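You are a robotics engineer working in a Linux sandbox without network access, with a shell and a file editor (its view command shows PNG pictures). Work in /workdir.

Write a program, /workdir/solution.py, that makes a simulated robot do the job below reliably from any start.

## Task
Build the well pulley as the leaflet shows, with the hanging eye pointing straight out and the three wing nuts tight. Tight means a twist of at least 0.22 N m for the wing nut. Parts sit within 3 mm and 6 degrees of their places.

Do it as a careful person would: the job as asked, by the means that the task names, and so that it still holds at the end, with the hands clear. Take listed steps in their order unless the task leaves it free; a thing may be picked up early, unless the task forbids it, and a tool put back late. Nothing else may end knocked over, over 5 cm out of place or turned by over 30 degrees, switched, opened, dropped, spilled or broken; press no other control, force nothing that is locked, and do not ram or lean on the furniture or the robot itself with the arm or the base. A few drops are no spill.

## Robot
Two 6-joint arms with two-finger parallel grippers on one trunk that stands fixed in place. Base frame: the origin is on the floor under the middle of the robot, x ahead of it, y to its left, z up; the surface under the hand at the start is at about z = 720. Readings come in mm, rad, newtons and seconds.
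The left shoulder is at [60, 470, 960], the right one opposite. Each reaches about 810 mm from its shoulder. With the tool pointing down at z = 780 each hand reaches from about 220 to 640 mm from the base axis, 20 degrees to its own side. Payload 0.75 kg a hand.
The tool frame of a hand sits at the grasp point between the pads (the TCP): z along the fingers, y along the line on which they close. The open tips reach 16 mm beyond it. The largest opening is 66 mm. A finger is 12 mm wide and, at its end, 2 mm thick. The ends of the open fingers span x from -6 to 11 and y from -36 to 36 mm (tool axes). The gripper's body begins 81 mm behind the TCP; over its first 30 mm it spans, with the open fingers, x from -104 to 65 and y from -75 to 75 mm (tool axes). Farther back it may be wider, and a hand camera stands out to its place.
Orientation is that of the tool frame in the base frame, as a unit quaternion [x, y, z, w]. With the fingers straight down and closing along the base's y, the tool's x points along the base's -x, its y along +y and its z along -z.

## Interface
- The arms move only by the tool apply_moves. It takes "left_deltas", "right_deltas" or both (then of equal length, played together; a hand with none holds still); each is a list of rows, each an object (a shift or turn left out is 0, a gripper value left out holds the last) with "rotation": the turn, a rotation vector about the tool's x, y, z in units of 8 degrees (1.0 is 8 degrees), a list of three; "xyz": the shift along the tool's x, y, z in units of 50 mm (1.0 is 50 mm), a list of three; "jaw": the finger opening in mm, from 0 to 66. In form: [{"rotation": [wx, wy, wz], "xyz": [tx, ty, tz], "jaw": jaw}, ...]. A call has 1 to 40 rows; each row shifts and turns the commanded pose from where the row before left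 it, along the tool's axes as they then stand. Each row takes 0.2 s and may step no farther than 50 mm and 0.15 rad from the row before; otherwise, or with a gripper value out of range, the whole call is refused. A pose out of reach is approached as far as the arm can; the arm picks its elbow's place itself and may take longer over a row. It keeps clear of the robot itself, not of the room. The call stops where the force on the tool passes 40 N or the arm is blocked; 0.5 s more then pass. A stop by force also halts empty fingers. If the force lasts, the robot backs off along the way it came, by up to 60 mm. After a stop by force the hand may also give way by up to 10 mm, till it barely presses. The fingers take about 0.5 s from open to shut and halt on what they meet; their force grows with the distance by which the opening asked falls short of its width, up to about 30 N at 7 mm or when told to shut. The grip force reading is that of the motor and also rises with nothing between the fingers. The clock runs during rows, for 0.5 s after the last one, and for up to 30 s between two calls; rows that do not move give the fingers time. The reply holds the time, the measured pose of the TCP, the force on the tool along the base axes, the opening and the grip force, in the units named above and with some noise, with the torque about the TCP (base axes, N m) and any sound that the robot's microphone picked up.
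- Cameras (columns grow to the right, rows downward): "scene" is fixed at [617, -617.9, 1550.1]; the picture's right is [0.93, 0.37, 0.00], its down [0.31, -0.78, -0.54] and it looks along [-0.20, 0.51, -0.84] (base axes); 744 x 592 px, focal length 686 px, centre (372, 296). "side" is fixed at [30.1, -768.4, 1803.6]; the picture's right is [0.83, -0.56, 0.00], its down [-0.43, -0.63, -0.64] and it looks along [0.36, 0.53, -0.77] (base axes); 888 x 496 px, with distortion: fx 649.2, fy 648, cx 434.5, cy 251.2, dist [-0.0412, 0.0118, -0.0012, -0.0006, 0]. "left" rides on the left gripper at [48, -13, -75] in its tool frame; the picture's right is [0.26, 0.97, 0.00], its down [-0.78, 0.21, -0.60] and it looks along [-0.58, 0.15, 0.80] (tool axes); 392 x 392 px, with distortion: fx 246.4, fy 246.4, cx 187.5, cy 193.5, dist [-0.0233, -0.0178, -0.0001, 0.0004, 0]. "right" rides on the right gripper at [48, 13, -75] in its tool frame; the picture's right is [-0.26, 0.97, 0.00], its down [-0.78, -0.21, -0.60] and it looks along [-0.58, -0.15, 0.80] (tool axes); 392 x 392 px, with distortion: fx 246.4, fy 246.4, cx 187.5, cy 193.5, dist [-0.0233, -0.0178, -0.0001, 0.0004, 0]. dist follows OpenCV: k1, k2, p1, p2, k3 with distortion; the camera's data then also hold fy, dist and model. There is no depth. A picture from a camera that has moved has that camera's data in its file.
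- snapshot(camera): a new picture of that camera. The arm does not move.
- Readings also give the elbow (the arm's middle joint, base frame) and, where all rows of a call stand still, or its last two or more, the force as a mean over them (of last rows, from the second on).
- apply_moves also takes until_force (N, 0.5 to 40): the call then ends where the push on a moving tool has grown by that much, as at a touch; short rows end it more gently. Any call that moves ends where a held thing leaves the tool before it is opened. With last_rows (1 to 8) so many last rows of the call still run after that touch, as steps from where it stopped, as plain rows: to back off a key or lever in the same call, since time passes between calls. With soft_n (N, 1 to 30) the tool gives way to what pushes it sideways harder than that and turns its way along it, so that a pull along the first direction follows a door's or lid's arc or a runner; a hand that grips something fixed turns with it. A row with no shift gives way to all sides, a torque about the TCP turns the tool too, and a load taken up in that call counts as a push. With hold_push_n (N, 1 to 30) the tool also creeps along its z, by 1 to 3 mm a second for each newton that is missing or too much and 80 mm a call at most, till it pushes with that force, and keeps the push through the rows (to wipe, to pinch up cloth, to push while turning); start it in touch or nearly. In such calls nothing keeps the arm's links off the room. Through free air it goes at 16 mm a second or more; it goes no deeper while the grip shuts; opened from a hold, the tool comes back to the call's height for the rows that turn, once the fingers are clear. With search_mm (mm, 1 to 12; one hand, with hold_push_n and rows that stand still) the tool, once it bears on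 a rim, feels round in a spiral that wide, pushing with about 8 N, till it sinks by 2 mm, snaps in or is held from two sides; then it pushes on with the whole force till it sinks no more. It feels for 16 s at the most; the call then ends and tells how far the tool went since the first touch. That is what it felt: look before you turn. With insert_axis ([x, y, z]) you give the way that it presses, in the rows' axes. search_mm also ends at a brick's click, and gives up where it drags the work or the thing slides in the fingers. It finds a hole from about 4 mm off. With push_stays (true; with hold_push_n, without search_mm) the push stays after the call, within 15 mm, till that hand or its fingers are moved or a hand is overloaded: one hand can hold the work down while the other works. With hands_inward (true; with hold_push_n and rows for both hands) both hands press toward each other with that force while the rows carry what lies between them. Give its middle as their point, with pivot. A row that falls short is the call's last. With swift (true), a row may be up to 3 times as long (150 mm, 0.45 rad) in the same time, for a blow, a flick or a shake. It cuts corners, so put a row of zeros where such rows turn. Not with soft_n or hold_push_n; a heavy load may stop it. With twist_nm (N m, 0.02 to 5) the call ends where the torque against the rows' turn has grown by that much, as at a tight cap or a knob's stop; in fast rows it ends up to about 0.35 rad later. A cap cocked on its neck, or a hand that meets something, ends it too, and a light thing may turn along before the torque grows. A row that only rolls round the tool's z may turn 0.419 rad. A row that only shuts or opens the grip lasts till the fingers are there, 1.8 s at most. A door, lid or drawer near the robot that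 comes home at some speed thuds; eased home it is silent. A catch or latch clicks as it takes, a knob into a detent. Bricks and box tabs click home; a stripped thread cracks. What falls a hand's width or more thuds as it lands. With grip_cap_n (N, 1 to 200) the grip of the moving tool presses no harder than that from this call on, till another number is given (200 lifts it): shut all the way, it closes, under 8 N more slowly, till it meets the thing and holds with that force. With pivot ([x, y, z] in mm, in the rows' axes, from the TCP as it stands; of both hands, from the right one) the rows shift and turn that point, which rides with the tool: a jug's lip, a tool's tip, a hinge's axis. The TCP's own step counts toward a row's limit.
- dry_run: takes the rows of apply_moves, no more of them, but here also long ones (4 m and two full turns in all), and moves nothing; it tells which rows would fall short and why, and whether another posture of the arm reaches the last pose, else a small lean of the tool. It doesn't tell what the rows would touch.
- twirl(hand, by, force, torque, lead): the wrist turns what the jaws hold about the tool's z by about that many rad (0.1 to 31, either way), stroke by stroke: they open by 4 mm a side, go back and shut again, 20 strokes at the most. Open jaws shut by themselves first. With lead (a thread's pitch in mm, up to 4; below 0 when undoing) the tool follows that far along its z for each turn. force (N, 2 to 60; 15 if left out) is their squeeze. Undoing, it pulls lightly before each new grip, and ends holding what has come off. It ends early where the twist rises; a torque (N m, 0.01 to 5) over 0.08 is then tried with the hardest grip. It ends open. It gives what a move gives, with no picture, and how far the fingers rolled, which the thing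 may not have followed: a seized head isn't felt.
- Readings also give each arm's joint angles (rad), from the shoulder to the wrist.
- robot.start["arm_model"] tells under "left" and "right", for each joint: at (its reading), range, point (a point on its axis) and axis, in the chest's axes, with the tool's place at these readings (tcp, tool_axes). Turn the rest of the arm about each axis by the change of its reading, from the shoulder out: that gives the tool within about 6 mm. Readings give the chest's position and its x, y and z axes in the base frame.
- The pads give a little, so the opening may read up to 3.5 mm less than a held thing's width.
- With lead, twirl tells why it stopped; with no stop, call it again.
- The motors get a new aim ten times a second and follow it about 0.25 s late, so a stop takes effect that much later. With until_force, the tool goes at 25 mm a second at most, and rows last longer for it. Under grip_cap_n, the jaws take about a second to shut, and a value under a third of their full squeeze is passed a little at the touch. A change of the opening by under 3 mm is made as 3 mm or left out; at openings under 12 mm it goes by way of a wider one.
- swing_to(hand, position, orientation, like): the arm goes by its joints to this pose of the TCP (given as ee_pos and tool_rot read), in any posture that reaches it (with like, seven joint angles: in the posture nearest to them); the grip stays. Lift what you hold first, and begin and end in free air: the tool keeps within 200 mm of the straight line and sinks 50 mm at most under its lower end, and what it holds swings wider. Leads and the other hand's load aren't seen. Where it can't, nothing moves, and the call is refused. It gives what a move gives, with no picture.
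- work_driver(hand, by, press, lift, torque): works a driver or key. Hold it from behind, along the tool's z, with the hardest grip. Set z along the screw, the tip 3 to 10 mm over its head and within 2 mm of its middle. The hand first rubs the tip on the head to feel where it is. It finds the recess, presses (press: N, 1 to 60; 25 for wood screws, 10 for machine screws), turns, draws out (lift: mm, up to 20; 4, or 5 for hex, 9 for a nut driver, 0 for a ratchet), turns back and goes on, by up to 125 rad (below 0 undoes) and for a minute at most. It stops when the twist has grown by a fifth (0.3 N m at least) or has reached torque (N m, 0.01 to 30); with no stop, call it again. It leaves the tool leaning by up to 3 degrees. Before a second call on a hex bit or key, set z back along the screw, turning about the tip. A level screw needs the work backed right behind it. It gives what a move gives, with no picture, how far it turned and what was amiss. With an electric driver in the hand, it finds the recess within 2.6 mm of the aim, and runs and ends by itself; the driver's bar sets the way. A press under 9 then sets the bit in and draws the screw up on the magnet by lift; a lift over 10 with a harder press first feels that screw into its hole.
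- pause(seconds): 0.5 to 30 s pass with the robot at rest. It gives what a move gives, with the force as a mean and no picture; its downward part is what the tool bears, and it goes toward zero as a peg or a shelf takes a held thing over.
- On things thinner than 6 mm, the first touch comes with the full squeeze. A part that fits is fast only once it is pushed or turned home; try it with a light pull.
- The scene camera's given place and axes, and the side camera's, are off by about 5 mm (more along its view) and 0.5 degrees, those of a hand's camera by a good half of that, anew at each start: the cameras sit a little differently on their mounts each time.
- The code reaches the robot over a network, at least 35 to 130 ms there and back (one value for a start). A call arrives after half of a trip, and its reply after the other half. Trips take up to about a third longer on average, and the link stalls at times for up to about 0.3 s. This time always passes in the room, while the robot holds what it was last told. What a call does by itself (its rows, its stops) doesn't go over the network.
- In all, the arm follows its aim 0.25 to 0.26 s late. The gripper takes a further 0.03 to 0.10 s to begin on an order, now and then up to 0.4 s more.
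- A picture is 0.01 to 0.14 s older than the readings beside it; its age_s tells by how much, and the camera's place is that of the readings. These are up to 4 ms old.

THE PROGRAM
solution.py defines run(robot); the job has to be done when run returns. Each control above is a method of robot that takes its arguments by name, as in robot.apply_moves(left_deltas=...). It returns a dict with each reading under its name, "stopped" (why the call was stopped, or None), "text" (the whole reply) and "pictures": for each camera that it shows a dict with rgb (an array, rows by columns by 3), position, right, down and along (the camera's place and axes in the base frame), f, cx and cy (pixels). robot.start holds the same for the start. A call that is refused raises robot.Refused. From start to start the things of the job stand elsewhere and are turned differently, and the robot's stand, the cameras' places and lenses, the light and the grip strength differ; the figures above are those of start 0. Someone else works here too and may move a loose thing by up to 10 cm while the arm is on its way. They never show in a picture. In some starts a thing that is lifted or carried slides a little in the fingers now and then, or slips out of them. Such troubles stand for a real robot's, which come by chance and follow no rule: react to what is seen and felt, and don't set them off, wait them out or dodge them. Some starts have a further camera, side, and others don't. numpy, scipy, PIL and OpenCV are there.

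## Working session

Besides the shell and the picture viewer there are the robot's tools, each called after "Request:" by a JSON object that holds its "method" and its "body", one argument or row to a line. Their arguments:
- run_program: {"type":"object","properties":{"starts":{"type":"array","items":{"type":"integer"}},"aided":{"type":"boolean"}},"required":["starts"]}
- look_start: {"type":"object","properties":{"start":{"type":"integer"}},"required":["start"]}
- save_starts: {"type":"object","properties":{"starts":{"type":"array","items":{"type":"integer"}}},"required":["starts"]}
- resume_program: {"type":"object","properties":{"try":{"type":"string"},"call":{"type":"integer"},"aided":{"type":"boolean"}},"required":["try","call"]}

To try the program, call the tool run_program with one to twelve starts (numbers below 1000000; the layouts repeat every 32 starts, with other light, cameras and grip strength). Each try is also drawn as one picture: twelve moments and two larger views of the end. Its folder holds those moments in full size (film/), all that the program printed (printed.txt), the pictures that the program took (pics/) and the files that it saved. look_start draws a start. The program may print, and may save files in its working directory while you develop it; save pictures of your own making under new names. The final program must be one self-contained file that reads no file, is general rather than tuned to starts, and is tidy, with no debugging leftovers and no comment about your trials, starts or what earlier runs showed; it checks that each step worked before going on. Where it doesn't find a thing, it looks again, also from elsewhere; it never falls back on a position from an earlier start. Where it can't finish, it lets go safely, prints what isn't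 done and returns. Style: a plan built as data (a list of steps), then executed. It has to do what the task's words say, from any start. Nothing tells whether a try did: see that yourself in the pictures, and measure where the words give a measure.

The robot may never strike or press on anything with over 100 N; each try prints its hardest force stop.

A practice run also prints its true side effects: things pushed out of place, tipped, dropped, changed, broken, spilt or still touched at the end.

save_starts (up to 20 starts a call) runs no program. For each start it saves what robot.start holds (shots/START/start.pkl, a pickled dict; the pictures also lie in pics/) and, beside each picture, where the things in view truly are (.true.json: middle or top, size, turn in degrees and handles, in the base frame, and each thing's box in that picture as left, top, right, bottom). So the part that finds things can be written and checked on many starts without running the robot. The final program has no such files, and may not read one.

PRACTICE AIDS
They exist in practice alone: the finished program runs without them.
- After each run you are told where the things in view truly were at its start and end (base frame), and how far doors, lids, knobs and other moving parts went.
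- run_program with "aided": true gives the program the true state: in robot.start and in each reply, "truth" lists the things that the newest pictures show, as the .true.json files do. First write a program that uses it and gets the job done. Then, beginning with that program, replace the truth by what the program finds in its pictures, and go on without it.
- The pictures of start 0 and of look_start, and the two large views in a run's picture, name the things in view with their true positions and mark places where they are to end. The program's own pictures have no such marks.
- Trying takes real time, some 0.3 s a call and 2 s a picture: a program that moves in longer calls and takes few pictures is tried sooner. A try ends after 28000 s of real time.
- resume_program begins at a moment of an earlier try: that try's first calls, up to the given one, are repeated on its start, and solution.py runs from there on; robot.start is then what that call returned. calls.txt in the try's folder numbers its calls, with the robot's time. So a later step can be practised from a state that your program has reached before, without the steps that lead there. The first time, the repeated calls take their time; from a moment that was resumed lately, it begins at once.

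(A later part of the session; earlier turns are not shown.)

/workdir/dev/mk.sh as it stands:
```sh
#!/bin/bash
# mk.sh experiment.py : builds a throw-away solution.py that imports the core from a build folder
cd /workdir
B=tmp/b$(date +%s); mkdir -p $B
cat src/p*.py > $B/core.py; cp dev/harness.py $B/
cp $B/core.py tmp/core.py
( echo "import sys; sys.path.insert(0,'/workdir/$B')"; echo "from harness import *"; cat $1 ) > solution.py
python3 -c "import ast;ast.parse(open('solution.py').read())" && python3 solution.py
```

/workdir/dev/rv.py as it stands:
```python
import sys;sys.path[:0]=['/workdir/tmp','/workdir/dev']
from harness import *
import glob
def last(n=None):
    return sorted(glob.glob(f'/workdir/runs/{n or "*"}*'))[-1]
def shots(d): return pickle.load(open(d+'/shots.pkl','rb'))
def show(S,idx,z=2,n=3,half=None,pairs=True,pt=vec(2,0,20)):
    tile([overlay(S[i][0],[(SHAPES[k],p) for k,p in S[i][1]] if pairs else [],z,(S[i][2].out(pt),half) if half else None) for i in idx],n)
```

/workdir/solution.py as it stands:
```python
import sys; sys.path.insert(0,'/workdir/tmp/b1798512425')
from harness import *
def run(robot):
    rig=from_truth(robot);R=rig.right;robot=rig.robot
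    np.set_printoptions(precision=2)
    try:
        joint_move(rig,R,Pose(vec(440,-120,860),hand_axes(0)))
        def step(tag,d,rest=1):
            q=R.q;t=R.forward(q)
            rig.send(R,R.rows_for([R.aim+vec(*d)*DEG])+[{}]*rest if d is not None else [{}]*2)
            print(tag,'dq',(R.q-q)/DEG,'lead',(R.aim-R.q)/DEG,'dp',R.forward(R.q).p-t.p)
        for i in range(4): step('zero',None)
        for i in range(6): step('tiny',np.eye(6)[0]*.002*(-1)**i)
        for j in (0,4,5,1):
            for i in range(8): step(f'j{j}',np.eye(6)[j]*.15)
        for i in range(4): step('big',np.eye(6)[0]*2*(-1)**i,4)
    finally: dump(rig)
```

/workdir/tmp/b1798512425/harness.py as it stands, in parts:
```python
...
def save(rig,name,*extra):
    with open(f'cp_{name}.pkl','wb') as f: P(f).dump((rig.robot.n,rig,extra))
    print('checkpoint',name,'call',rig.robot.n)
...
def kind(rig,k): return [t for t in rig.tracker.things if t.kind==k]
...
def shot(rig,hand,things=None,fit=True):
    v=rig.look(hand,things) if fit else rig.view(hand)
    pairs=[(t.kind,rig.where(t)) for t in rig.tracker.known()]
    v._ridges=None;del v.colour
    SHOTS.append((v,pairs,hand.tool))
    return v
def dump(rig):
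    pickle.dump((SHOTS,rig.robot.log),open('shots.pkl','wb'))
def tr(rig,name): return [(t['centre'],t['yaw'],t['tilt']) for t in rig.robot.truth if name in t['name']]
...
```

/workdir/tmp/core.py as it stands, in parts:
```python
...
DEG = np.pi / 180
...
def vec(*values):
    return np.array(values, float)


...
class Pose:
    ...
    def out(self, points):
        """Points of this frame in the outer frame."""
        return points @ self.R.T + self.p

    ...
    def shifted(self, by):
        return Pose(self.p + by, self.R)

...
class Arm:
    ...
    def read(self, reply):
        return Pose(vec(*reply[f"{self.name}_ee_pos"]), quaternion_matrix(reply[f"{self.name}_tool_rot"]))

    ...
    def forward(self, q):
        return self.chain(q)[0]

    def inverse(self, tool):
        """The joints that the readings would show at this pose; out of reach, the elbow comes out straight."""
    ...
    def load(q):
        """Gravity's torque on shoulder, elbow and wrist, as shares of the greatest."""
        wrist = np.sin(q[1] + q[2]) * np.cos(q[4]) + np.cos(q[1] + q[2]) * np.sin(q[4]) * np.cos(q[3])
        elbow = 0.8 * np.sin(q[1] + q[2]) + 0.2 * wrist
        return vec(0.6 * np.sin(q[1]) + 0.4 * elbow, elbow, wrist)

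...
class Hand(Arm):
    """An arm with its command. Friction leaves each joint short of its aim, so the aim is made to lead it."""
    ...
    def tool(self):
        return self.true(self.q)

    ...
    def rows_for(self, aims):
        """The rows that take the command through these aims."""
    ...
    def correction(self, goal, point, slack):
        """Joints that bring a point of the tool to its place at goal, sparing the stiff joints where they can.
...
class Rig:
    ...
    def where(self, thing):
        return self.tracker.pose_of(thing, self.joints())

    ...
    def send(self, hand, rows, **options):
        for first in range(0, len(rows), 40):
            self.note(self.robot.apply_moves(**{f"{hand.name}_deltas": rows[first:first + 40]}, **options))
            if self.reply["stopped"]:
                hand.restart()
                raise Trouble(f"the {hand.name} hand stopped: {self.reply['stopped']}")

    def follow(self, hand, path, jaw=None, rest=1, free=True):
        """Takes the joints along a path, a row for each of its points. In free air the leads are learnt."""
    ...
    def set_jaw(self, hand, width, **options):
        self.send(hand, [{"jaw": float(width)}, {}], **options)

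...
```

Request:
{"method": "run_program", "body": {
  "starts": [21],
  "aided": true
}}

```text
start 21: the program ran to its end; ended at 51 s after 47 calls; force stops 0; side effects: none; picture: runs/009_start21/film.png
truly, at the start (base frame, mm): studded strap middle [465.0, -25.0, 753.0], turned -90.0 degrees; nylon washer middle [410.0, -290.0, 739.0], turned -90.0 degrees; nylon washer middle [410.0, -348.0, 739.0], turned -90.0 degrees; brass bush middle [504.0, -192.0, 733.0], turned 145.0 degrees; pulley wheel middle [426.0, 184.0, 742.0], turned 115.0 degrees; spacer sleeve middle [418.0, -208.0, 747.0], turned 124.0 degrees; hanging eye middle [480.0, -319.0, 745.0], turned -90.0 degrees; drilled strap middle [430.0, 329.0, 739.0], turned 0.0 degrees; wing nut middle [343.0, -232.0, 739.0], turned -90.0 degrees; wing nut middle [370.0, -356.0, 735.0], turned 85.0 degrees; wing nut middle [462.0, -401.0, 726.0], turned 44.0 degrees; rubber work mat middle [465.0, -25.0, 722.0], turned -90.0 degrees; wheel board middle [430.0, 259.0, 729.0], turned -90.0 degrees; small parts board middle [415.0, -290.0, 732.0], turned -90.0 degrees; leaflet middle [650.0, -10.0, 853.0], turned -90.0 degrees; blue t-shirt middle [463.0, -656.0, 765.0], its own corners (two of the hem, then the upper outer ends) [[563.0, -700.0, 722.0], [530.0, -681.0, 721.0], [560.0, -616.0, 750.0], [560.0, -631.0, 724.0]], the middle of its top edge [405.0, -634.0, 798.0], 12% lying open
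truly, at the end (base frame, mm): studded strap middle [465.0, -25.0, 753.0], turned -90.0 degrees; nylon washer middle [410.0, -290.0, 739.0], turned -90.0 degrees; nylon washer middle [410.0, -348.0, 739.0], turned -90.0 degrees; brass bush middle [504.0, -192.0, 733.0], turned 145.0 degrees; pulley wheel middle [426.0, 184.0, 742.0], turned 115.0 degrees; spacer sleeve middle [418.0, -208.0, 747.0], turned 124.0 degrees; hanging eye middle [480.0, -319.0, 745.0], turned -90.0 degrees; drilled strap middle [430.0, 329.0, 739.0], turned 0.0 degrees; wing nut middle [343.0, -232.0, 739.0], turned -90.0 degrees; wing nut middle [370.0, -356.0, 735.0], turned 85.0 degrees; wing nut middle [462.0, -401.0, 726.0], turned 44.0 degrees; rubber work mat middle [465.0, -25.0, 722.0], turned -90.0 degrees; small parts board middle [415.0, -290.0, 732.0], turned -90.0 degrees; leaflet middle [650.0, -10.0, 853.0], turned -90.0 degrees; wheel board middle [430.0, 259.0, 729.0], turned -90.0 degrees
0.14 -0.15  0.28  0.46  0.23 -0.17] dp [-0.2 -0.2 -0.1]
j4 dq [-0.02 -0.09  0.16  0.16  0.26 -0.07] lead [ 0.16 -0.06  0.12  0.3   0.12 -0.1 ] dp [-1.4 -0.8  0. ]
j4 dq [ 0.02  0.01  0.02 -0.18  0.13  0.07] lead [ 0.14 -0.08  0.1   0.48  0.15 -0.17] dp [-0.1 -0.7 -0.2]
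j4 dq [ 0.01 -0.01  0.03  0.   -0.03  0.01] lead [ 0.13 -0.07  0.07  0.48  0.32 -0.18] dp [-0.1  0.  -0.1]
j5 dq [ 0.03  0.04 -0.04 -0.09  0.07  0.06] lead [ 0.1  -0.11  0.1   0.56  0.25 -0.09] dp [-0.1 -0.1 -0.2]
j5 dq [ 0.01 -0.03  0.09 -0.   -0.07  0.01] lead [ 0.09 -0.08  0.01  0.56  0.32  0.05] dp [-0.2 -0.1 -0.2]
j5 dq [ 0.02 -0.01  0.04  0.   -0.03  0.02] lead [ 0.07 -0.07 -0.03  0.56  0.34  0.18] dp [-0.2  0.1 -0.1]
j5 dq [ 0.03  0.07 -0.09 -0.09  0.42  0.63] lead [ 0.04 -0.15  0.06  0.65 -0.08 -0.3 ] dp [-0.8 -0.8 -0.2]
j5 dq [0. 0. 0. 0. 0. 0.] lead [ 0.04 -0.15  0.06  0.65 -0.08 -0.15] dp [0. 0. 0.]
j5 dq [ 0.02  0.02 -0.06 -0.    0.2   0.02] lead [ 0.02 -0.17  0.12  0.66 -0.28 -0.02] dp [-0.4 -0.2  0.1]
j5 dq [-0.   -0.09  0.15  0.01 -0.22  0.45] lead [ 0.03 -0.08 -0.03  0.65 -0.06 -0.32] dp [0.1 0.1 0.1]
j5 dq [ 0.01  0.01 -0.03  0.    0.01  0.01] lead [ 0.02 -0.09 -0.    0.65 -0.07 -0.18] dp [-0.   0.1  0. ]
j1 dq [-0.01  0.02 -0.02 -0.   -0.   -0.01] lead [ 0.03  0.04  0.02  0.65 -0.07 -0.17] dp [ 0.1 -0.  -0.1]
j1 dq [-0.02  0.03 -0.01  0.09 -0.09 -0.05] lead [ 0.05  0.16  0.03  0.56  0.02 -0.12] dp [ 0.2  0.3 -0.2]
j1 dq [ 0.01  0.11 -0.02  0.08 -0.01 -0.02] lead [ 0.04  0.2   0.05  0.48  0.03 -0.1 ] dp [-0.3  0.2 -0.9]
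j1 dq [ 0.03  0.07 -0.09 -0.09  0.1   0.06] lead [ 0.01  0.28  0.14  0.56 -0.06 -0.16] dp [-0.  -0.  -0.2]
j1 dq [-0.07  0.05  0.09  0.08 -0.06 -0.1 ] lead [ 0.08  0.37  0.05  0.48 -0.01 -0.06] dp [ 0.  -0.5 -0.9]
j1 dq [ 0.06  0.15 -0.14 -0.17 -0.02  0.11] lead [ 0.03  0.37  0.19  0.65  0.01 -0.17] dp [ 0.4  0.3 -0.7]
j1 dq [-0.06  0.25  0.06  0.16  0.18 -0.11] lead [ 0.09  0.28  0.13  0.49 -0.17 -0.06] dp [-1.  -1.  -2.5]
j1 dq [ 0.05  0.11  0.02 -0.09 -0.05  0.08] lead [ 0.04  0.32  0.1   0.58 -0.12 -0.14] dp [-0.2  0.  -1.1]
big dq [ 1.94  0.09 -0.05 -0.14 -0.04  0.04] lead [ 0.1   0.22  0.15  0.71 -0.08 -0.18] dp [-11.8  12.2  -0.6]
big dq [-1.86  0.12  0.2   0.13 -0.33 -0.18] lead [-0.05  0.1  -0.05  0.58  0.25  0.  ] dp [ 11.3 -11.6  -2.1]
big dq [1.76 0.05 0.02 0.12 0.18 0.12] lead [ 0.19  0.06 -0.07  0.46  0.07 -0.12] dp [-12.   10.9  -0.5]
big dq [-1.74 -0.09  0.33 -0.21 -0.41 -0.06] lead [-0.08  0.15 -0.4   0.66  0.48 -0.06] dp [ 11.3 -11.6  -0.8]
```

```bash
cd /workdir; cat runs/009_start21/printed.txt | head -36; python3 - <<'EOF'
import sys;sys.path.insert(0,'/workdir/dev')
from rv import *
S,L=shots(last())
for n,k,kw,r in L[:12]: print(r['time'],r['right_ee_pos'],r['right_tool_rot'],r['right_joint angles'],r['left_ee_pos'],r['left_tool_rot'])
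print(L[3][3]['text'])
EOF
```

```text
zero dq [ 0.02  0.06 -0.02 -0.   -0.03  0.02] lead [-0.    0.45 -0.11  0.71 -0.48 -0.34] dp [-0.   0.2 -0.4]
zero dq [ 0.01  0.04 -0.08  0.    0.04  0.01] lead [-0.01  0.4  -0.03  0.71 -0.52 -0.35] dp [0.1 0.2 0. ]
zero dq [-0.03 -0.03  0.05  0.09 -0.1  -0.17] lead [ 0.02  0.43 -0.08  0.62 -0.42 -0.17] dp [0.1 0.1 0. ]
zero dq [0. 0. 0. 0. 0. 0.] lead [ 0.02  0.43 -0.08  0.62 -0.42 -0.17] dp [0. 0. 0.]
tiny dq [ 0.03 -0.03  0.06 -0.08 -0.11  0.06] lead [-0.01  0.46 -0.14  0.71 -0.31 -0.23] dp [0.1 0.1 0. ]
tiny dq [ 0.01  0.02 -0.02 -0.   -0.    0.01] lead [-0.02  0.44 -0.12  0.71 -0.3  -0.24] dp [ 0.   0.1 -0.1]
tiny dq [ 0.    0.03 -0.05  0.    0.02  0.  ] lead [-0.02  0.41 -0.06  0.71 -0.33 -0.24] dp [0.1 0.1 0. ]
tiny dq [ 0.01  0.02 -0.02 -0.   -0.    0.01] lead [-0.03  0.39 -0.05  0.71 -0.32 -0.25] dp [ 0.   0.1 -0.1]
tiny dq [ 0.01  0.02 -0.02 -0.   -0.    0.01] lead [-0.03  0.37 -0.03  0.71 -0.32 -0.26] dp [-0.   0.1 -0.1]
tiny dq [ 0.03  0.04 -0.03 -0.   -0.01  0.03] lead [-0.07  0.33  0.01  0.71 -0.31 -0.29] dp [-0.1  0.3 -0.2]
j0 dq [ 0.06  0.02 -0.05 -0.    0.02  0.06] lead [ 0.02  0.3   0.05  0.71 -0.34 -0.35] dp [-0.3  0.5  0. ]
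j0 dq [ 0.15  0.01 -0.   -0.   -0.01  0.15] lead [ 0.02  0.29  0.05  0.71 -0.33 -0.5 ] dp [-0.9  1.  -0.1]
j0 dq [ 0.06  0.07 -0.13  0.09 -0.18 -0.32] lead [ 0.11  0.22  0.18  0.61 -0.14 -0.18] dp [0.3 1.4 0. ]
j0 dq [ 0.17 -0.    0.11 -0.   -0.1   0.06] lead [ 0.09  0.23  0.07  0.61 -0.04 -0.24] dp [-1.2  1.  -0.5]
j0 dq [ 0.12  0.12 -0.15 -0.    0.04  0.  ] lead [ 0.12  0.11  0.22  0.62 -0.07 -0.24] dp [-0.4  1.1 -0.3]
j0 dq [ 0.11 -0.11  0.24 -0.   -0.13 -0.12] lead [ 0.17  0.22 -0.02  0.62  0.06 -0.12] dp [-1.1  0.3 -0.2]
j0 dq [ 0.11  0.27 -0.29  0.16  0.35 -0.17] lead [ 0.2  -0.05  0.28  0.45 -0.3   0.05] dp [-1.2  1.  -1. ]
j0 dq [ 0.1   0.02 -0.01 -0.   -0.01 -0.01] lead [ 0.25 -0.07  0.29  0.45 -0.29  0.06] dp [-0.6  0.7 -0.1]
j4 dq [ 0.05  0.02 -0.02 -0.   -0.    0.05] lead [ 0.2  -0.09  0.3   0.45 -0.14  0.01] dp [-0.3  0.4 -0.1]
j4 dq [ 0.02 -0.02  0.07 -0.   -0.05  0.02] lead [ 0.18 -0.07  0.24  0.45  0.07 -0.01] dp [-0.2  0.  -0.2]
j4 dq [ 0.02 -0.02  0.07 -0.   -0.05  0.02] lead [ 0.17 -0.06  0.17  0.45  0.27 -0.02] dp [-0.2  0.  -0.2]
j4 dq [-0.01  0.09 -0.12  0.08  0.28 -0.03] lead [ 0.17 -0.14  0.29  0.38  0.14  0.01] dp [-0.5 -0.2 -0.2]
j4 dq [ 0.03  0.01  0.01 -0.09  0.06  0.17] lead [ 0.14 -0.15  0.28  0.46  0.23 -0.17] dp [-0.2 -0.2 -0.1]
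j4 dq [-0.02 -0.09  0.16  0.16  0.26 -0.07] lead [ 0.16 -0.06  0.12  0.3   0.12 -0.1 ] dp [-1.4 -0.8  0. ]
j4 dq [ 0.02  0.01  0.02 -0.18  0.13  0.07] lead [ 0.14 -0.08  0.1   0.48  0.15 -0.17] dp [-0.1 -0.7 -0.2]
j4 dq [ 0.01 -0.01  0.03  0.   -0.03  0.01] lead [ 0.13 -0.07  0.07  0.48  0.32 -0.18] dp [-0.1  0.  -0.1]
j5 dq [ 0.03  0.04 -0.04 -0.09  0.07  0.06] lead [ 0.1  -0.11  0.1   0.56  0.25 -0.09] dp [-0.1 -0.1 -0.2]
j5 dq [ 0.01 -0.03  0.09 -0.   -0.07  0.01] lead [ 0.09 -0.08  0.01  0.56  0.32  0.05] dp [-0.2 -0.1 -0.2]
j5 dq [ 0.02 -0.01  0.04  0.   -0.03  0.02] lead [ 0.07 -0.07 -0.03  0.56  0.34  0.18] dp [-0.2  0.1 -0.1]
j5 dq [ 0.03  0.07 -0.09 -0.09  0.42  0.63] lead [ 0.04 -0.15  0.06  0.65 -0.08 -0.3 ] dp [-0.8 -0.8 -0.2]
j5 dq [0. 0. 0. 0. 0. 0.] lead [ 0.04 -0.15  0.06  0.65 -0.08 -0.15] dp [0. 0. 0.]
j5 dq [ 0.02  0.02 -0.06 -0.    0.2   0.02] lead [ 0.02 -0.17  0.12  0.66 -0.28 -0.02] dp [-0.4 -0.2  0.1]
j5 dq [-0.   -0.09  0.15  0.01 -0.22  0.45] lead [ 0.03 -0.08 -0.03  0.65 -0.06 -0.32] dp [0.1 0.1 0.1]
j5 dq [ 0.01  0.01 -0.03  0.    0.01  0.01] lead [ 0.02 -0.09 -0.    0.65 -0.07 -0.18] dp [-0.   0.1  0. ]
j1 dq [-0.01  0.02 -0.02 -0.   -0.   -0.01] lead [ 0.03  0.04  0.02  0.65 -0.07 -0.17] dp [ 0.1 -0.  -0.1]
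j1 dq [-0.02  0.03 -0.01  0.09 -0.09 -0.05] lead [ 0.05  0.16  0.03  0.56  0.02 -0.12] dp [ 0.2  0.3 -0.2]
4.6 [440.8, -120.0, 861.7] [0.002, 1.0, -0.003, 0.003] [0.745, 0.67, 0.0, 1.229, -0.007, 1.243, 0.75] [288.9, 4.4, 936.3] [0.002, 1.0, 0.005, -0.003]
5.5 [440.8, -119.8, 861.3] [0.002, 1.0, -0.003, 0.003] [0.745, 0.672, 0.0, 1.227, -0.007, 1.243, 0.75] [288.8, 4.4, 936.2] [0.002, 1.0, 0.005, -0.003]
6.5 [440.9, -119.6, 861.3] [0.002, 1.0, -0.003, 0.003] [0.745, 0.672, 0.0, 1.227, -0.007, 1.243, 0.75] [288.8, 4.4, 936.2] [0.002, 1.0, 0.005, -0.003]
7.5 [441.0, -119.5, 861.3] [0.001, 1.0, -0.002, 0.003] [0.747, 0.672, 0.0, 1.227, -0.007, 1.243, 0.75] [288.8, 4.4, 936.2] [0.002, 1.0, 0.006, -0.003]
8.4 [441.0, -119.5, 861.3] [0.001, 1.0, -0.002, 0.003] [0.747, 0.672, 0.0, 1.225, -0.007, 1.243, 0.75] [288.8, 4.5, 936.1] [0.002, 1.0, 0.006, -0.003]
9.4 [441.1, -119.4, 861.3] [0.001, 1.0, -0.002, 0.004] [0.747, 0.674, 0.0, 1.225, -0.007, 1.241, 0.75] [288.8, 4.5, 936.1] [0.002, 1.0, 0.006, -0.003]
10.4 [441.1, -119.3, 861.2] [0.001, 1.0, -0.002, 0.004] [0.747, 0.674, 0.0, 1.225, -0.007, 1.241, 0.75] [288.8, 4.5, 936.1] [0.002, 1.0, 0.006, -0.003]
11.3 [441.2, -119.2, 861.2] [0.001, 1.0, -0.002, 0.004] [0.747, 0.674, 0.0, 1.225, -0.007, 1.241, 0.75] [288.7, 4.5, 936.1] [0.002, 1.0, 0.006, -0.003]
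12.3 [441.2, -119.1, 861.1] [0.001, 1.0, -0.002, 0.004] [0.747, 0.674, 0.0, 1.225, -0.007, 1.241, 0.75] [288.7, 4.5, 936.1] [0.002, 1.0, 0.006, -0.003]
13.3 [441.2, -119.0, 861.0] [0.001, 1.0, -0.002, 0.004] [0.747, 0.674, 0.0, 1.225, -0.007, 1.241, 0.75] [288.7, 4.5, 936.1] [0.002, 1.0, 0.006, -0.003]
14.2 [441.1, -118.7, 860.8] [0.001, 1.0, -0.002, 0.004] [0.747, 0.674, 0.0, 1.223, -0.007, 1.241, 0.75] [288.7, 4.5, 936.1] [0.002, 1.0, 0.006, -0.003]
15.2 [440.8, -118.2, 860.8] [0.001, 1.0, -0.002, 0.004] [0.749, 0.675, 0.0, 1.223, -0.007, 1.241, 0.752] [288.7, 4.5, 936.0] [0.002, 1.0, 0.006, -0.003]
time: 7.5
left_ee_pos: [288.8, 4.4, 936.2]
left_tool_rot: [0.002, 1.0, 0.006, -0.003]
left_ft_force: [0.3, -0.6, -0.6]
left_mean force: [0.77, -0.86, 0.61]
left_wrist_torque: [0.04, -0.01, 0.0]
left_grip_width: 66.1
left_finger_force: 0.0
left_joint angles: [1.114, 0.623, 0.0, 1.058, 0.002, 1.475, 1.108]
left_elbow: [158.7, 269.9, 1169.1]
right_ee_pos: [441.0, -119.5, 861.3]
right_tool_rot: [0.001, 1.0, -0.002, 0.003]
right_ft_force: [-4.7, -4.0, 1.0]
right_mean force: [-5.0, -4.75, 1.24]
right_wrist_torque: [-0.11, 0.14, 0.0]
right_grip_width: 66.1
right_finger_force: 0.1
right_joint angles: [0.747, 0.672, 0.0, 1.227, -0.007, 1.243, 0.75]
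right_elbow: [231.0, -312.0, 1158.0]
right joints allow a turn about the tool's z of: [2.269, -3.665]
chest position: [-0.0, -0.0, 960.0]
chest axes: [[1.0, 0.0, 0.0], [0.0, 1.0, 0.0], [0.0, 0.0, 1.0]]
```

```bash
cd /workdir; python3 - <<'EOF'
import sys;sys.path.insert(0,'/workdir/dev')
from rv import *
st=pickle.load(open('/workdir/runs/006_start21/log.pkl','rb'))[0][1]
np.set_printoptions(precision=2)
for d,lo,hi in(('009',11,47),('008',19,30)):
  S,L=shots(last(d))
  H=Hand(st,'right');cmd=H.command;pj=0;pa=0
  for n,k,kw,r in L:
    if k!='apply_moves': continue
    for row in kw['right_deltas']:
        cmd=cmd@Pose(vec(*row.get('xyz',(0,0,0)))*50,rot(vec(*row.get('rotation',(0,0,0)))*8*DEG))
    a=H.inverse(cmd);q=H.inverse(H.read(r));j=np.array(r['right_joint angles'])[[0,1,3,4,5,6]]
    if lo<=n<=hi: print(n,'da',(a-pa)/DEG,'dj',(j-pj)/DEG,'j-q',(j-q)/DEG,'fk-p',H.forward(j).p-H.read(r).p)
    pj,pa=j,a
EOF
```

```text
11 da [-0.  0. -0.  0.  0. -0.] dj [ 0.    0.   -0.11  0.    0.    0.  ] j-q [ -0.05 -11.23  11.11   0.11   0.1   -0.16] fk-p [-31.2  -29.01  42.37]
12 da [ 0.15  0.   -0.   -0.   -0.   -0.  ] dj [0.11 0.06 0.   0.   0.   0.11] j-q [  0.   -11.2   11.16   0.11   0.07  -0.1 ] fk-p [-31.58 -28.85  41.89]
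13 da [ 0.15  0.   -0.   -0.   -0.   -0.  ] dj [0.06 0.   0.   0.   0.   0.11] j-q [ -0.09 -11.21  11.16   0.11   0.08  -0.14] fk-p [-31.01 -29.5   41.99]
14 da [ 0.15  0.   -0.   -0.   -0.   -0.  ] dj [ 0.11  0.    0.    0.   -0.29 -0.23] j-q [ -0.03 -11.28  11.28   0.01  -0.02  -0.05] fk-p [-31.23 -29.52  42.  ]
15 da [ 0.15  0.   -0.   -0.   -0.   -0.  ] dj [0.23 0.   0.   0.   0.   0.  ] j-q [  0.03 -11.28  11.18   0.01   0.08  -0.11] fk-p [-31.33 -29.13  42.5 ]
16 da [ 0.15  0.   -0.   -0.   -0.   -0.  ] dj [ 0.06  0.    0.    0.   -0.11  0.  ] j-q [ -0.03 -11.39  11.33   0.01  -0.07  -0.11] fk-p [-30.97 -29.61  42.8 ]
17 da [ 0.15  0.   -0.   -0.   -0.   -0.  ] dj [ 0.11  0.11  0.    0.11  0.11 -0.17] j-q [ -0.03 -11.17  11.09   0.13   0.18  -0.16] fk-p [-31.15 -29.29  42.04]
18 da [ 0.15  0.   -0.   -0.   -0.   -0.  ] dj [0.11 0.11 0.   0.   0.   0.  ] j-q [ -0.02 -11.33  11.38  -0.03  -0.17   0.01] fk-p [-30.69 -29.68  42.09]
19 da [ 0.15  0.   -0.   -0.   -0.   -0.  ] dj [ 0.11  0.11 -0.06  0.    0.    0.  ] j-q [ -0.01 -11.23  11.34  -0.03  -0.17   0.02] fk-p [-30.62 -29.57  41.52]
20 da [-0.   -0.   -0.   -0.    0.15 -0.  ] dj [0.06 0.   0.   0.   0.06 0.11] j-q [ -0.01 -11.25  11.35  -0.03  -0.11   0.08] fk-p [-30.79 -29.76  41.62]
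21 da [-0.   -0.   -0.   -0.    0.15 -0.  ] dj [0. 0. 0. 0. 0. 0.] j-q [ -0.02 -11.23  11.28  -0.03  -0.05   0.06] fk-p [-30.59 -29.76  41.82]
22 da [-0.   -0.   -0.   -0.    0.15 -0.  ] dj [0. 0. 0. 0. 0. 0.] j-q [ -0.04 -11.22  11.21  -0.03   0.     0.05] fk-p [-30.39 -29.76  42.02]
23 da [-0.   -0.   -0.   -0.    0.15 -0.  ] dj [0.   0.   0.06 0.17 0.23 0.  ] j-q [ -0.03 -11.31  11.39   0.06  -0.05   0.08] fk-p [-31.08 -29.91  41.94]
24 da [-0.   -0.   -0.   -0.    0.15 -0.  ] dj [ 0.11  0.    0.   -0.17  0.11  0.06] j-q [  0.05 -11.31  11.38  -0.02   0.    -0.04] fk-p [-31.43 -29.71  42.04]
25 da [-0.   -0.   -0.   -0.    0.15 -0.  ] dj [0.   0.   0.   0.17 0.29 0.  ] j-q [  0.07 -11.22  11.22  -0.01   0.03   0.03] fk-p [-31.14 -29.2   42.05]
26 da [-0.   -0.   -0.   -0.    0.15 -0.  ] dj [ 0.    0.    0.   -0.17  0.17  0.  ] j-q [  0.05 -11.24  11.2   -0.01   0.08  -0.04] fk-p [-31.08 -29.32  42.26]
27 da [-0.   -0.   -0.   -0.    0.15 -0.  ] dj [0. 0. 0. 0. 0. 0.] j-q [  0.04 -11.23  11.17  -0.01   0.11  -0.05] fk-p [-30.98 -29.32  42.36]
28 da [0.   0.   0.   0.   0.   0.15] dj [0.   0.06 0.   0.   0.   0.  ] j-q [  0.01 -11.22  11.21   0.08   0.03  -0.11] fk-p [-30.92 -29.26  42.08]
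29 da [0.   0.   0.   0.   0.   0.15] dj [0. 0. 0. 0. 0. 0.] j-q [  0.   -11.19  11.11   0.08   0.1   -0.12] fk-p [-30.72 -29.16  42.28]
30 da [0.   0.   0.   0.   0.   0.15] dj [0. 0. 0. 0. 0. 0.] j-q [ -0.02 -11.18  11.08   0.08   0.13  -0.14] fk-p [-30.52 -29.26  42.38]
31 da [0.   0.   0.   0.   0.   0.15] dj [ 0.    0.    0.   -0.11  0.34  0.63] j-q [ -0.05 -11.25  11.17   0.05   0.05  -0.14] fk-p [-30.32 -29.57  42.61]
32 da [0.   0.   0.   0.   0.   0.15] dj [0. 0. 0. 0. 0. 0.] j-q [ -0.05 -11.25  11.17   0.05   0.05  -0.14] fk-p [-30.32 -29.57  42.61]
33 da [0.   0.   0.   0.   0.   0.15] dj [0.   0.   0.   0.   0.17 0.  ] j-q [ -0.07 -11.27  11.22   0.06   0.02  -0.16] fk-p [-30.35 -29.79  42.52]
34 da [0.   0.   0.   0.   0.   0.15] dj [0.   0.   0.   0.   0.   0.52] j-q [ -0.06 -11.18  11.07   0.05   0.24  -0.09] fk-p [-30.45 -29.89  42.42]
35 da [0.   0.   0.   0.   0.   0.15] dj [ 0.    0.   -0.06  0.    0.    0.  ] j-q [ -0.07 -11.19  11.04   0.05   0.23  -0.1 ] fk-p [-30.24 -29.78  42.7 ]
36 da [ 0.    0.15  0.   -0.   -0.    0.  ] dj [0.11 0.   0.   0.   0.   0.  ] j-q [  0.05 -11.22  11.06   0.05   0.23  -0.09] fk-p [-30.99 -29.1   42.8 ]
37 da [ 0.    0.15  0.   -0.   -0.    0.  ] dj [ 0.    0.    0.    0.   -0.17  0.  ] j-q [  0.07 -11.25  11.08  -0.04   0.15  -0.04] fk-p [-30.76 -28.98  42.98]
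38 da [ 0.    0.15  0.   -0.   -0.    0.  ] dj [-0.11  0.23  0.06  0.11  0.    0.  ] j-q [ -0.05 -11.12  11.15  -0.01   0.16  -0.02] fk-p [-30.46 -29.97  41.72]
39 da [ 0.    0.15  0.   -0.   -0.    0.  ] dj [ 0.    0.   -0.06  0.    0.    0.  ] j-q [ -0.08 -11.2   11.18   0.08   0.06  -0.08] fk-p [-30.25 -29.76  42.19]
40 da [ 0.    0.15  0.   -0.   -0.    0.  ] dj [0.   0.11 0.   0.   0.   0.  ] j-q [ -0.01 -11.14  11.1   -0.     0.12   0.01] fk-p [-30.34 -29.35  42.15]
41 da [ 0.    0.15  0.   -0.   -0.    0.  ] dj [ 0.    0.06  0.06  0.   -0.11  0.  ] j-q [ -0.07 -11.23  11.29   0.16   0.02  -0.1 ] fk-p [-30.71 -29.62  42.09]
42 da [ 0.    0.15  0.   -0.   -0.    0.  ] dj [0.   0.34 0.   0.   0.17 0.  ] j-q [ -0.01 -11.13  11.23   0.     0.01   0.02] fk-p [-30.42 -29.31  41.78]
43 da [ 0.    0.15  0.   -0.   -0.    0.  ] dj [ 0.    0.06 -0.06  0.    0.    0.  ] j-q [ -0.05 -11.19  11.15   0.09   0.07  -0.06] fk-p [-30.05 -29.15  42.68]
44 da [ 2. -0.  0. -0.  0.  0.] dj [ 2.01  0.11  0.   -0.11  0.    0.06] j-q [  0.01 -11.16  11.2    0.11   0.11  -0.04] fk-p [-29.69 -30.    42.34]
45 da [-2.  0. -0.  0.  0. -0.] dj [-1.89  0.    0.29  0.   -0.46 -0.17] j-q [ -0.02 -11.29  11.28  -0.02  -0.02  -0.04] fk-p [-29.98 -29.37  43.01]
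46 da [ 2. -0.  0. -0.  0.  0.] dj [1.78 0.11 0.   0.23 0.29 0.11] j-q [ -0.01 -11.22  11.26   0.09   0.08  -0.04] fk-p [-29.6  -30.18  42.6 ]
47 da [-2.  0. -0.  0.  0. -0.] dj [-1.66 -0.11  0.17 -0.23 -0.4   0.  ] j-q [  0.06 -11.24  11.1    0.06   0.09   0.02] fk-p [-30.31 -28.35  43.48]
19 da [-0.4   4.59 -0.    0.54 -2.46 -0.  ] dj [-0.29  2.46  0.11  0.52 -1.83 -0.17] j-q [ -0.04 -11.26  11.24   0.     0.11  -0.  ] fk-p [-39.04 -34.51  30.26]
20 da [ 0.23  0.09  0.    0.   -0.51 -0.  ] dj [ 0.    0.34  0.    0.   -0.8   0.  ] j-q [ -0.07 -11.2   11.34   0.25  -0.02  -0.35] fk-p [-39.51 -34.51  29.8 ]
21 da [ 0.01 -0.    0.    0.02 -0.   -0.06] dj [ 0.    0.    0.    0.   -0.06  0.  ] j-q [ -0.02 -11.18  11.28   0.1    0.04  -0.08] fk-p [-39.36 -34.37  29.91]
22 da [ 0.07 -0.    0.   -0.    0.   -0.  ] dj [ 0.    0.   -0.11  0.    0.    0.  ] j-q [ -0.03 -11.2   11.18   0.1    0.05  -0.09] fk-p [-38.71 -33.9   30.4 ]
23 da [ 0.05 -0.    0.   -0.    0.29  0.  ] dj [0.11 0.   0.11 0.   0.   0.  ] j-q [  0.07 -11.21  11.28   0.11   0.08  -0.1 ] fk-p [-39.68 -33.98  30.11]
24 da [ 0.04 -2.15  0.   -0.    0.15  0.  ] dj [0.   0.   0.   0.06 0.   0.  ] j-q [  0.   -11.18  11.27   0.17   0.04  -0.29] fk-p [-39.46 -34.19  29.91]
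26 da [-0.23  5.16  0.   -0.32 -3.35 -0.  ] dj [ 0.    2.69  0.   -0.4  -3.04  0.11] j-q [ -0.01 -11.19  11.25   0.06  -0.02  -0.05] fk-p [-37.82 -33.17  32.46]
27 da [-0.02  0.22  0.    0.43  0.    0.  ] dj [ 0.    0.29  0.    0.   -0.17  0.4 ] j-q [ -0.   -11.19  11.18   0.11   0.17  -0.15] fk-p [-37.83 -33.03  32.95]
28 da [ 0.   -0.    0.    0.17  0.22  0.16] dj [-0.11  0.    0.    0.63  0.17 -0.34] j-q [ -0.06 -11.27  11.23   0.19   0.02  -0.32] fk-p [-37.48 -32.85  33.3 ]
30 da [0. 0. 0. 0. 0. 0.] dj [-0.11  0.    0.    0.29  0.   -0.4 ] j-q [  0.   -11.32  11.25   0.03  -0.04  -0.07] fk-p [-37.44 -32.54  33.58]
```

```bash
cd /workdir; cat > exp/e3.py <<'EOF'
def run(robot):
    rig,=load('/workdir/runs/008_start21/cp_over.pkl',robot);R=rig.right;robot=rig.robot
    try:
        base=kind(rig,'studded strap')[0];nut=[t for t in kind(rig,'nut') if t.holder][0]
        top=base.pose.out(vec(75,0,55))
        def rep(tag):
            p=rig.where(nut);print(tag,p.p-top,'tilt %.1f'%(p.tilt/DEG),'q5 %.2f'%R.q[5],'F',R.force,'Tz',R.torque[2],'w',R.width,'lead',(R.aim-R.q)/DEG)
        goal=R.tool.shifted(top+Z*4-rig.where(nut).p)
        for i in range(9):
            goal=goal.shifted(-Z*1.5)
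            rig.follow(R,[R.correction(goal,nut.pose.p,(.2,1,.8*DEG))],free=i<2);rep('down')
        shot(rig,R,[base]);print(tr(rig,'nut')[0])
        save(rig,'on')
        def roll(a,n=1):
            rig.send(R,R.rows_for([R.aim+np.eye(6)[5]*a*(i+1)/n for i in range(n)])+[{}]);rep('roll')
        for i in range(4): roll(.5,3)
        shot(rig,R,[base]);print(tr(rig,'nut')[0])
        for k in range(5):
            rig.set_jaw(R,52);rep('open');shot(rig,R,fit=False);print(tr(rig,'nut')[0])
            roll(-np.pi);rig.set_jaw(R,0);rep('shut')
            for i in range(2): roll(np.pi/2,5)
        save(rig,'turned')
    finally: dump(rig)
EOF
dev/mk.sh exp/e3.py
```

```text
(no output)
```

Request:
{"method": "resume_program", "body": {
  "try": "008_start21",
  "call": 60,
  "aided": true
}}

```text
start 21: the program ran to its end; ended at 120 s after 45 calls; force stops 0; side effects: wing nut is still touched; picture: runs/010_start21/film.png
truly, at the start (base frame, mm): studded strap middle [465.0, -25.0, 753.0], turned -90.0 degrees; nylon washer middle [410.0, -290.0, 739.0], turned -90.0 degrees; nylon washer middle [410.0, -348.0, 739.0], turned -90.0 degrees; brass bush middle [504.0, -192.0, 733.0], turned 145.0 degrees; pulley wheel middle [426.0, 184.0, 742.0], turned 115.0 degrees; spacer sleeve middle [418.0, -208.0, 747.0], turned 124.0 degrees; hanging eye middle [480.0, -319.0, 745.0], turned -90.0 degrees; drilled strap middle [430.0, 329.0, 739.0], turned 0.0 degrees; wing nut middle [343.0, -232.0, 739.0], turned -90.0 degrees; wing nut middle [370.0, -356.0, 735.0], turned 85.0 degrees; wing nut middle [462.0, -401.0, 726.0], turned 44.0 degrees; rubber work mat middle [465.0, -25.0, 722.0], turned -90.0 degrees; wheel board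 middle [430.0, 259.0, 729.0], turned -90.0 degrees; small parts board middle [415.0, -290.0, 732.0], turned -90.0 degrees; leaflet middle [650.0, -10.0, 853.0], turned -90.0 degrees; blue t-shirt middle [463.0, -656.0, 765.0], its own corners (two of the hem, then the upper outer ends) [[563.0, -700.0, 722.0], [530.0, -681.0, 721.0], [560.0, -616.0, 750.0], [560.0, -631.0, 724.0]], the middle of its top edge [405.0, -634.0, 798.0], 12% lying open
truly, at the end (base frame, mm): studded strap middle [496.0, -34.0, 753.0], turned -115.0 degrees; nylon washer middle [410.0, -290.0, 739.0], turned -90.0 degrees; nylon washer middle [410.0, -348.0, 739.0], turned -90.0 degrees; brass bush middle [504.0, -192.0, 733.0], turned 145.0 degrees; pulley wheel middle [426.0, 184.0, 742.0], turned 115.0 degrees; spacer sleeve middle [418.0, -208.0, 747.0], turned 124.0 degrees; hanging eye middle [480.0, -319.0, 745.0], turned -90.0 degrees; drilled strap middle [430.0, 329.0, 739.0], turned 0.0 degrees; wing nut middle [464.0, -101.0, 782.0], turned -21.0 degrees; wing nut middle [370.0, -356.0, 735.0], turned 85.0 degrees; wing nut middle [462.0, -401.0, 726.0], turned 44.0 degrees; rubber work mat middle [465.0, -25.0, 722.0], turned -90.0 degrees; leaflet middle [650.0, -10.0, 853.0], turned -90.0 degrees; small parts board middle [415.0, -290.0, 732.0], turned -90.0 degrees; wheel board middle [430.0, 259.0, 729.0], turned -90.0 degrees; grey cloth middle [886.0, -135.0, 827.0], its own corners [[982.0, 6.0, 838.0], [921.0, -191.0, 825.0], [926.0, -318.0, 723.0], [799.0, -70.0, 760.0]], 20% lying open
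2.75 F [-0.5 -0.3  2.3] Tz 0.02 w 38.9 lead [ 0.1 -0.2  0.5  0.6 -0.4  0.2]
open [  0.1   2.  -12.5] tilt 2.2 q5 2.75 F [2.4 2.8 1.5] Tz -0.02 w 51.8 lead [ 0.1 -0.1  0.3  0.7 -0.1 -0. ]
([466.0, -102.0, 785.0], -23.0, 0)
roll [  0.2  -1.8 -13. ] tilt 1.6 q5 -0.38 F [0.8 0.4 1. ] Tz -0.08 w 51.8 lead [ 0.1 -0.2  0.4  0.6 -0.4 -0.5]
shut [  0.5  -2.1 -13.1] tilt 1.6 q5 -0.39 F [ 0.8 -0.1  4. ] Tz 0.02 w 38.9 lead [ 0.1 -0.2  0.4  0.6 -0.4 -0.2]
roll [ -1.   -2.3 -13.6] tilt 0.3 q5 1.18 F [-3.7 -4.5  1.7] Tz 0.01 w 38.9 lead [ 0.2 -0.2  0.3  0.7 -0.4  0.1]
roll [ -1.1  -0.1 -13.6] tilt 1.6 q5 2.75 F [-2.9 -5.8  1.3] Tz 0.06 w 38.9 lead [ 0.1 -0.2  0.3  0.8 -0.6 -0. ]
open [ -0.4   1.1 -13.6] tilt 1.9 q5 2.75 F [-5.3 -5.   0.5] Tz 0.01 w 51.8 lead [ 0.1 -0.3  0.5  0.6 -0.4 -0. ]
([466.0, -100.0, 784.0], 158.0, 0)
roll [  0.4  -2.  -14.1] tilt 1.6 q5 -0.38 F [ 0.4 -0.1  0.4] Tz -0.01 w 51.8 lead [ 0.1 -0.3  0.3  0.6 -0.3 -0.5]
shut [  0.6  -2.3 -14.1] tilt 1.6 q5 -0.38 F [0.8 0.3 3.4] Tz -0.06 w 38.9 lead [ 0.1 -0.4  0.5  0.7 -0.5 -0.4]
roll [ -2.1  -1.2 -14.4] tilt 0.3 q5 1.18 F [-1.9 -1.6  2.3] Tz 0.05 w 38.9 lead [ 0.  -0.3  0.3  0.7 -0.3  0.2]
roll [ -1.4   0.6 -14.3] tilt 1.6 q5 2.75 F [-5.1 -6.  -0.6] Tz 0.06 w 38.9 lead [ 0.  -0.4  0.4  0.8 -0.6  0.2]
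open [ -1.1   1.5 -14.4] tilt 1.9 q5 2.75 F [2.2 1.8 1.8] Tz -0.03 w 51.8 lead [ 0.  -0.3  0.3  0.6 -0.2 -0. ]
([466.0, -102.0, 783.0], -21.0, 0)
roll [ -0.5  -2.2 -14.4] tilt 1.5 q5 -0.38 F [-9.8 -9.5  0.1] Tz -0.02 w 51.8 lead [ 0.1 -0.3  0.4  0.6 -0.5 -0.5]
shut [ -0.3  -2.1 -14.2] tilt 1.6 q5 -0.39 F [-7.4 -7.5  0.8] Tz 0.01 w 38.9 lead [ 0.  -0.4  0.5  0.7 -0.6 -0.3]
roll [ -2.1  -1.4 -14.6] tilt 0.4 q5 1.18 F [-3.  -3.   0.2] Tz 0.09 w 38.9 lead [ 0.1 -0.4  0.5  0.7 -0.5  0.1]
roll [ -0.9   0.5 -15.1] tilt 1.6 q5 2.75 F [-0.5 -0.4  0.9] Tz 0.06 w 38.9 lead [ 0.1 -0.6  0.7  0.7 -0.7  0.2]
open [ -0.9   1.1 -15.4] tilt 1.8 q5 2.75 F [2.2 2.  0.9] Tz 0.02 w 51.8 lead [ 0.1 -0.5  0.4  0.6 -0.3  0.1]
([466.0, -100.0, 783.0], 159.0, 0)
roll [ -0.7  -2.6 -15.5] tilt 1.6 q5 -0.38 F [-7.4 -6.6  0.3] Tz -0.05 w 51.8 lead [ 0.  -0.5  0.4  0.7 -0.5 -0.7]
shut [ -0.7  -2.2 -15.5] tilt 1.4 q5 -0.39 F [-7.2 -6.7 -0.1] Tz 0.02 w 38.9 lead [ 0.1 -0.5  0.4  0.4 -0.5  0.1]
roll [ -3.   -1.3 -15.6] tilt 0.5 q5 1.17 F [-2.1 -1.7  1.4] Tz 0.07 w 38.9 lead [ 0.  -0.5  0.5  0.6 -0.6  0.3]
roll [ -1.7   1.3 -16.5] tilt 1.7 q5 2.75 F [7.  5.8 6.3] Tz 0.04 w 38.9 lead [ 0.  -0.6  0.4  0.6 -0.3  0.3]
checkpoint turned call 105
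```

```bash
cd /workdir; head -20 runs/010_start21/printed.txt; python3 - <<'EOF'
import sys;sys.path.insert(0,'/workdir/dev')
from rv import *
S,L=shots(last())
for n,k,kw,r in L:
    if k=='snapshot': print(n,[(t['centre'],t['yaw'],t['tilt']) for t in r['truth'] if t['name'] in('studded strap',)],[(t['centre'],t['yaw'],t['tilt'],t['foot_top_z']) for t in r['truth'] if t['name'] in('wing nut',)][0])
    else:
        x=[l for l in r['text'].split('\n') if not l.startswith(('left','right','time','chest'))]
        if x: print(n,x)
show(S,[0,1,2,4,5,6],z=2,half=240,pairs=False)
EOF
```

```text
down [-0.5 -0.   3.2] tilt 0.1 q5 0.75 F [-4.3 -4.5  1.6] Tz -0.01 w 38.9 lead [ 0.   0.2 -0.1  0.7 -0.5 -0.2]
down [-0.4  0.1  1.2] tilt 0.2 q5 0.75 F [-10.   -9.5   1.8] Tz 0.03 w 38.9 lead [-0.   0.1  0.   0.7 -0.7 -0.2]
down [0.6 0.3 1.2] tilt 0.2 q5 0.75 F [-4.5 -3.7  1.8] Tz -0.04 w 38.9 lead [-0.1  0.2  0.1  0.5 -0.6 -0. ]
down [ 1.1  1.1 -0.8] tilt 0.3 q5 0.75 F [-0.5 -1.   1.8] Tz 0.04 w 38.9 lead [ 0.1  0.1  0.9  0.6 -0.6 -0.1]
down [ 0.6  0.7 -2.1] tilt 0.3 q5 0.75 F [1.3 1.7 1.4] Tz 0.0 w 38.9 lead [ 0.1  0.2  0.6  0.6 -0.5 -0.1]
down [ 0.7  0.2 -5.4] tilt 0.2 q5 0.75 F [3.3 2.  2.2] Tz -0.03 w 38.9 lead [ 0.1 -0.   0.7  0.6 -0.6 -0.2]
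down [ 0.7  0.1 -6. ] tilt 0.3 q5 0.75 F [4.2 1.3 4.6] Tz 0.0 w 38.9 lead [ 0.1  0.   0.6  0.6 -0.5 -0.2]
down [ 1.3  0.1 -6.2] tilt 0.4 q5 0.75 F [2.5 1.3 7. ] Tz -0.05 w 38.9 lead [ 0.1  0.2  0.7  0.7 -0.6 -0.2]
down [ 1.3  0.2 -6.2] tilt 0.5 q5 0.76 F [-1.9 -4.1  7.2] Tz 0.01 w 38.9 lead [ 0.1  0.4  0.6  0.8 -0.6 -0.4]
([465.0, -99.0, 786.0], -89.0, 0)
checkpoint on call 70
roll [ 0.8  0.2 -6.6] tilt 0.5 q5 1.25 F [-2.2 -3.3  9.2] Tz 0.06 w 38.9 lead [ 0.1  0.4  0.6  1.  -0.8  0. ]
roll [ 0.8  0.5 -7.1] tilt 1.0 q5 1.75 F [-3.3 -4.2 12.9] Tz 0.07 w 38.9 lead [ 0.2  0.3  0.7  0.8 -1.   0. ]
roll [ 1.   1.4 -7.2] tilt 1.7 q5 2.24 F [-1.8 -1.8 11.3] Tz 0.06 w 38.9 lead [ 0.2  0.3  0.6  0.7 -0.9  0.4]
roll [ 1.6  1.8 -7.1] tilt 2.0 q5 2.74 F [-8.8 -8.8  8.8] Tz 0.12 w 38.9 lead [ 0.2  0.3  0.7  0.6 -1.1  0.5]
([468.0, -98.0, 785.0], 157.0, 1)
open [ 0.9  2.3 -8.6] tilt 2.5 q5 2.76 F [-1.   0.5  2.5] Tz 0.03 w 51.8 lead [ 0.1  0.2  0.5  0.8 -0.2 -0.2]
([467.0, -98.0, 785.0], 157.0, 0)
roll [  1.   -2.  -11.6] tilt 1.7 q5 -0.38 F [-6.2 -6.6 -0.1] Tz -0.03 w 51.8 lead [ 0.1 -0.1  0.4  0.8 -0.5 -0.5]
shut [  1.   -1.8 -11.6] tilt 1.6 q5 -0.38 F [0.2 0.2 5.6] Tz -0.03 w 38.9 lead [ 0.1 -0.   0.3  0.7 -0.3 -0.4]
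70 [([465.0, -25.0, 753.0], -90.0, 0)] ([465.0, -99.0, 786.0], -89.0, 0, [776.0, 796.0])
75 [([467.0, -24.0, 753.0], -90.0, 1)] ([468.0, -98.0, 785.0], 157.0, 1, [775.0, 796.0])
77 [([467.0, -24.0, 753.0], -90.0, 0)] ([467.0, -98.0, 785.0], 157.0, 0, [775.0, 795.0])
83 [([486.0, -31.0, 753.0], -106.0, 0)] ([466.0, -102.0, 785.0], -23.0, 0, [775.0, 795.0])
89 [([491.0, -30.0, 753.0], -110.0, 0)] ([466.0, -100.0, 784.0], 158.0, 0, [774.0, 794.0])
95 [([496.0, -34.0, 753.0], -114.0, 0)] ([466.0, -102.0, 783.0], -21.0, 0, [773.0, 793.0])
101 [([496.0, -33.0, 753.0], -114.0, 0)] ([466.0, -100.0, 783.0], 159.0, 0, [773.0, 793.0])
```

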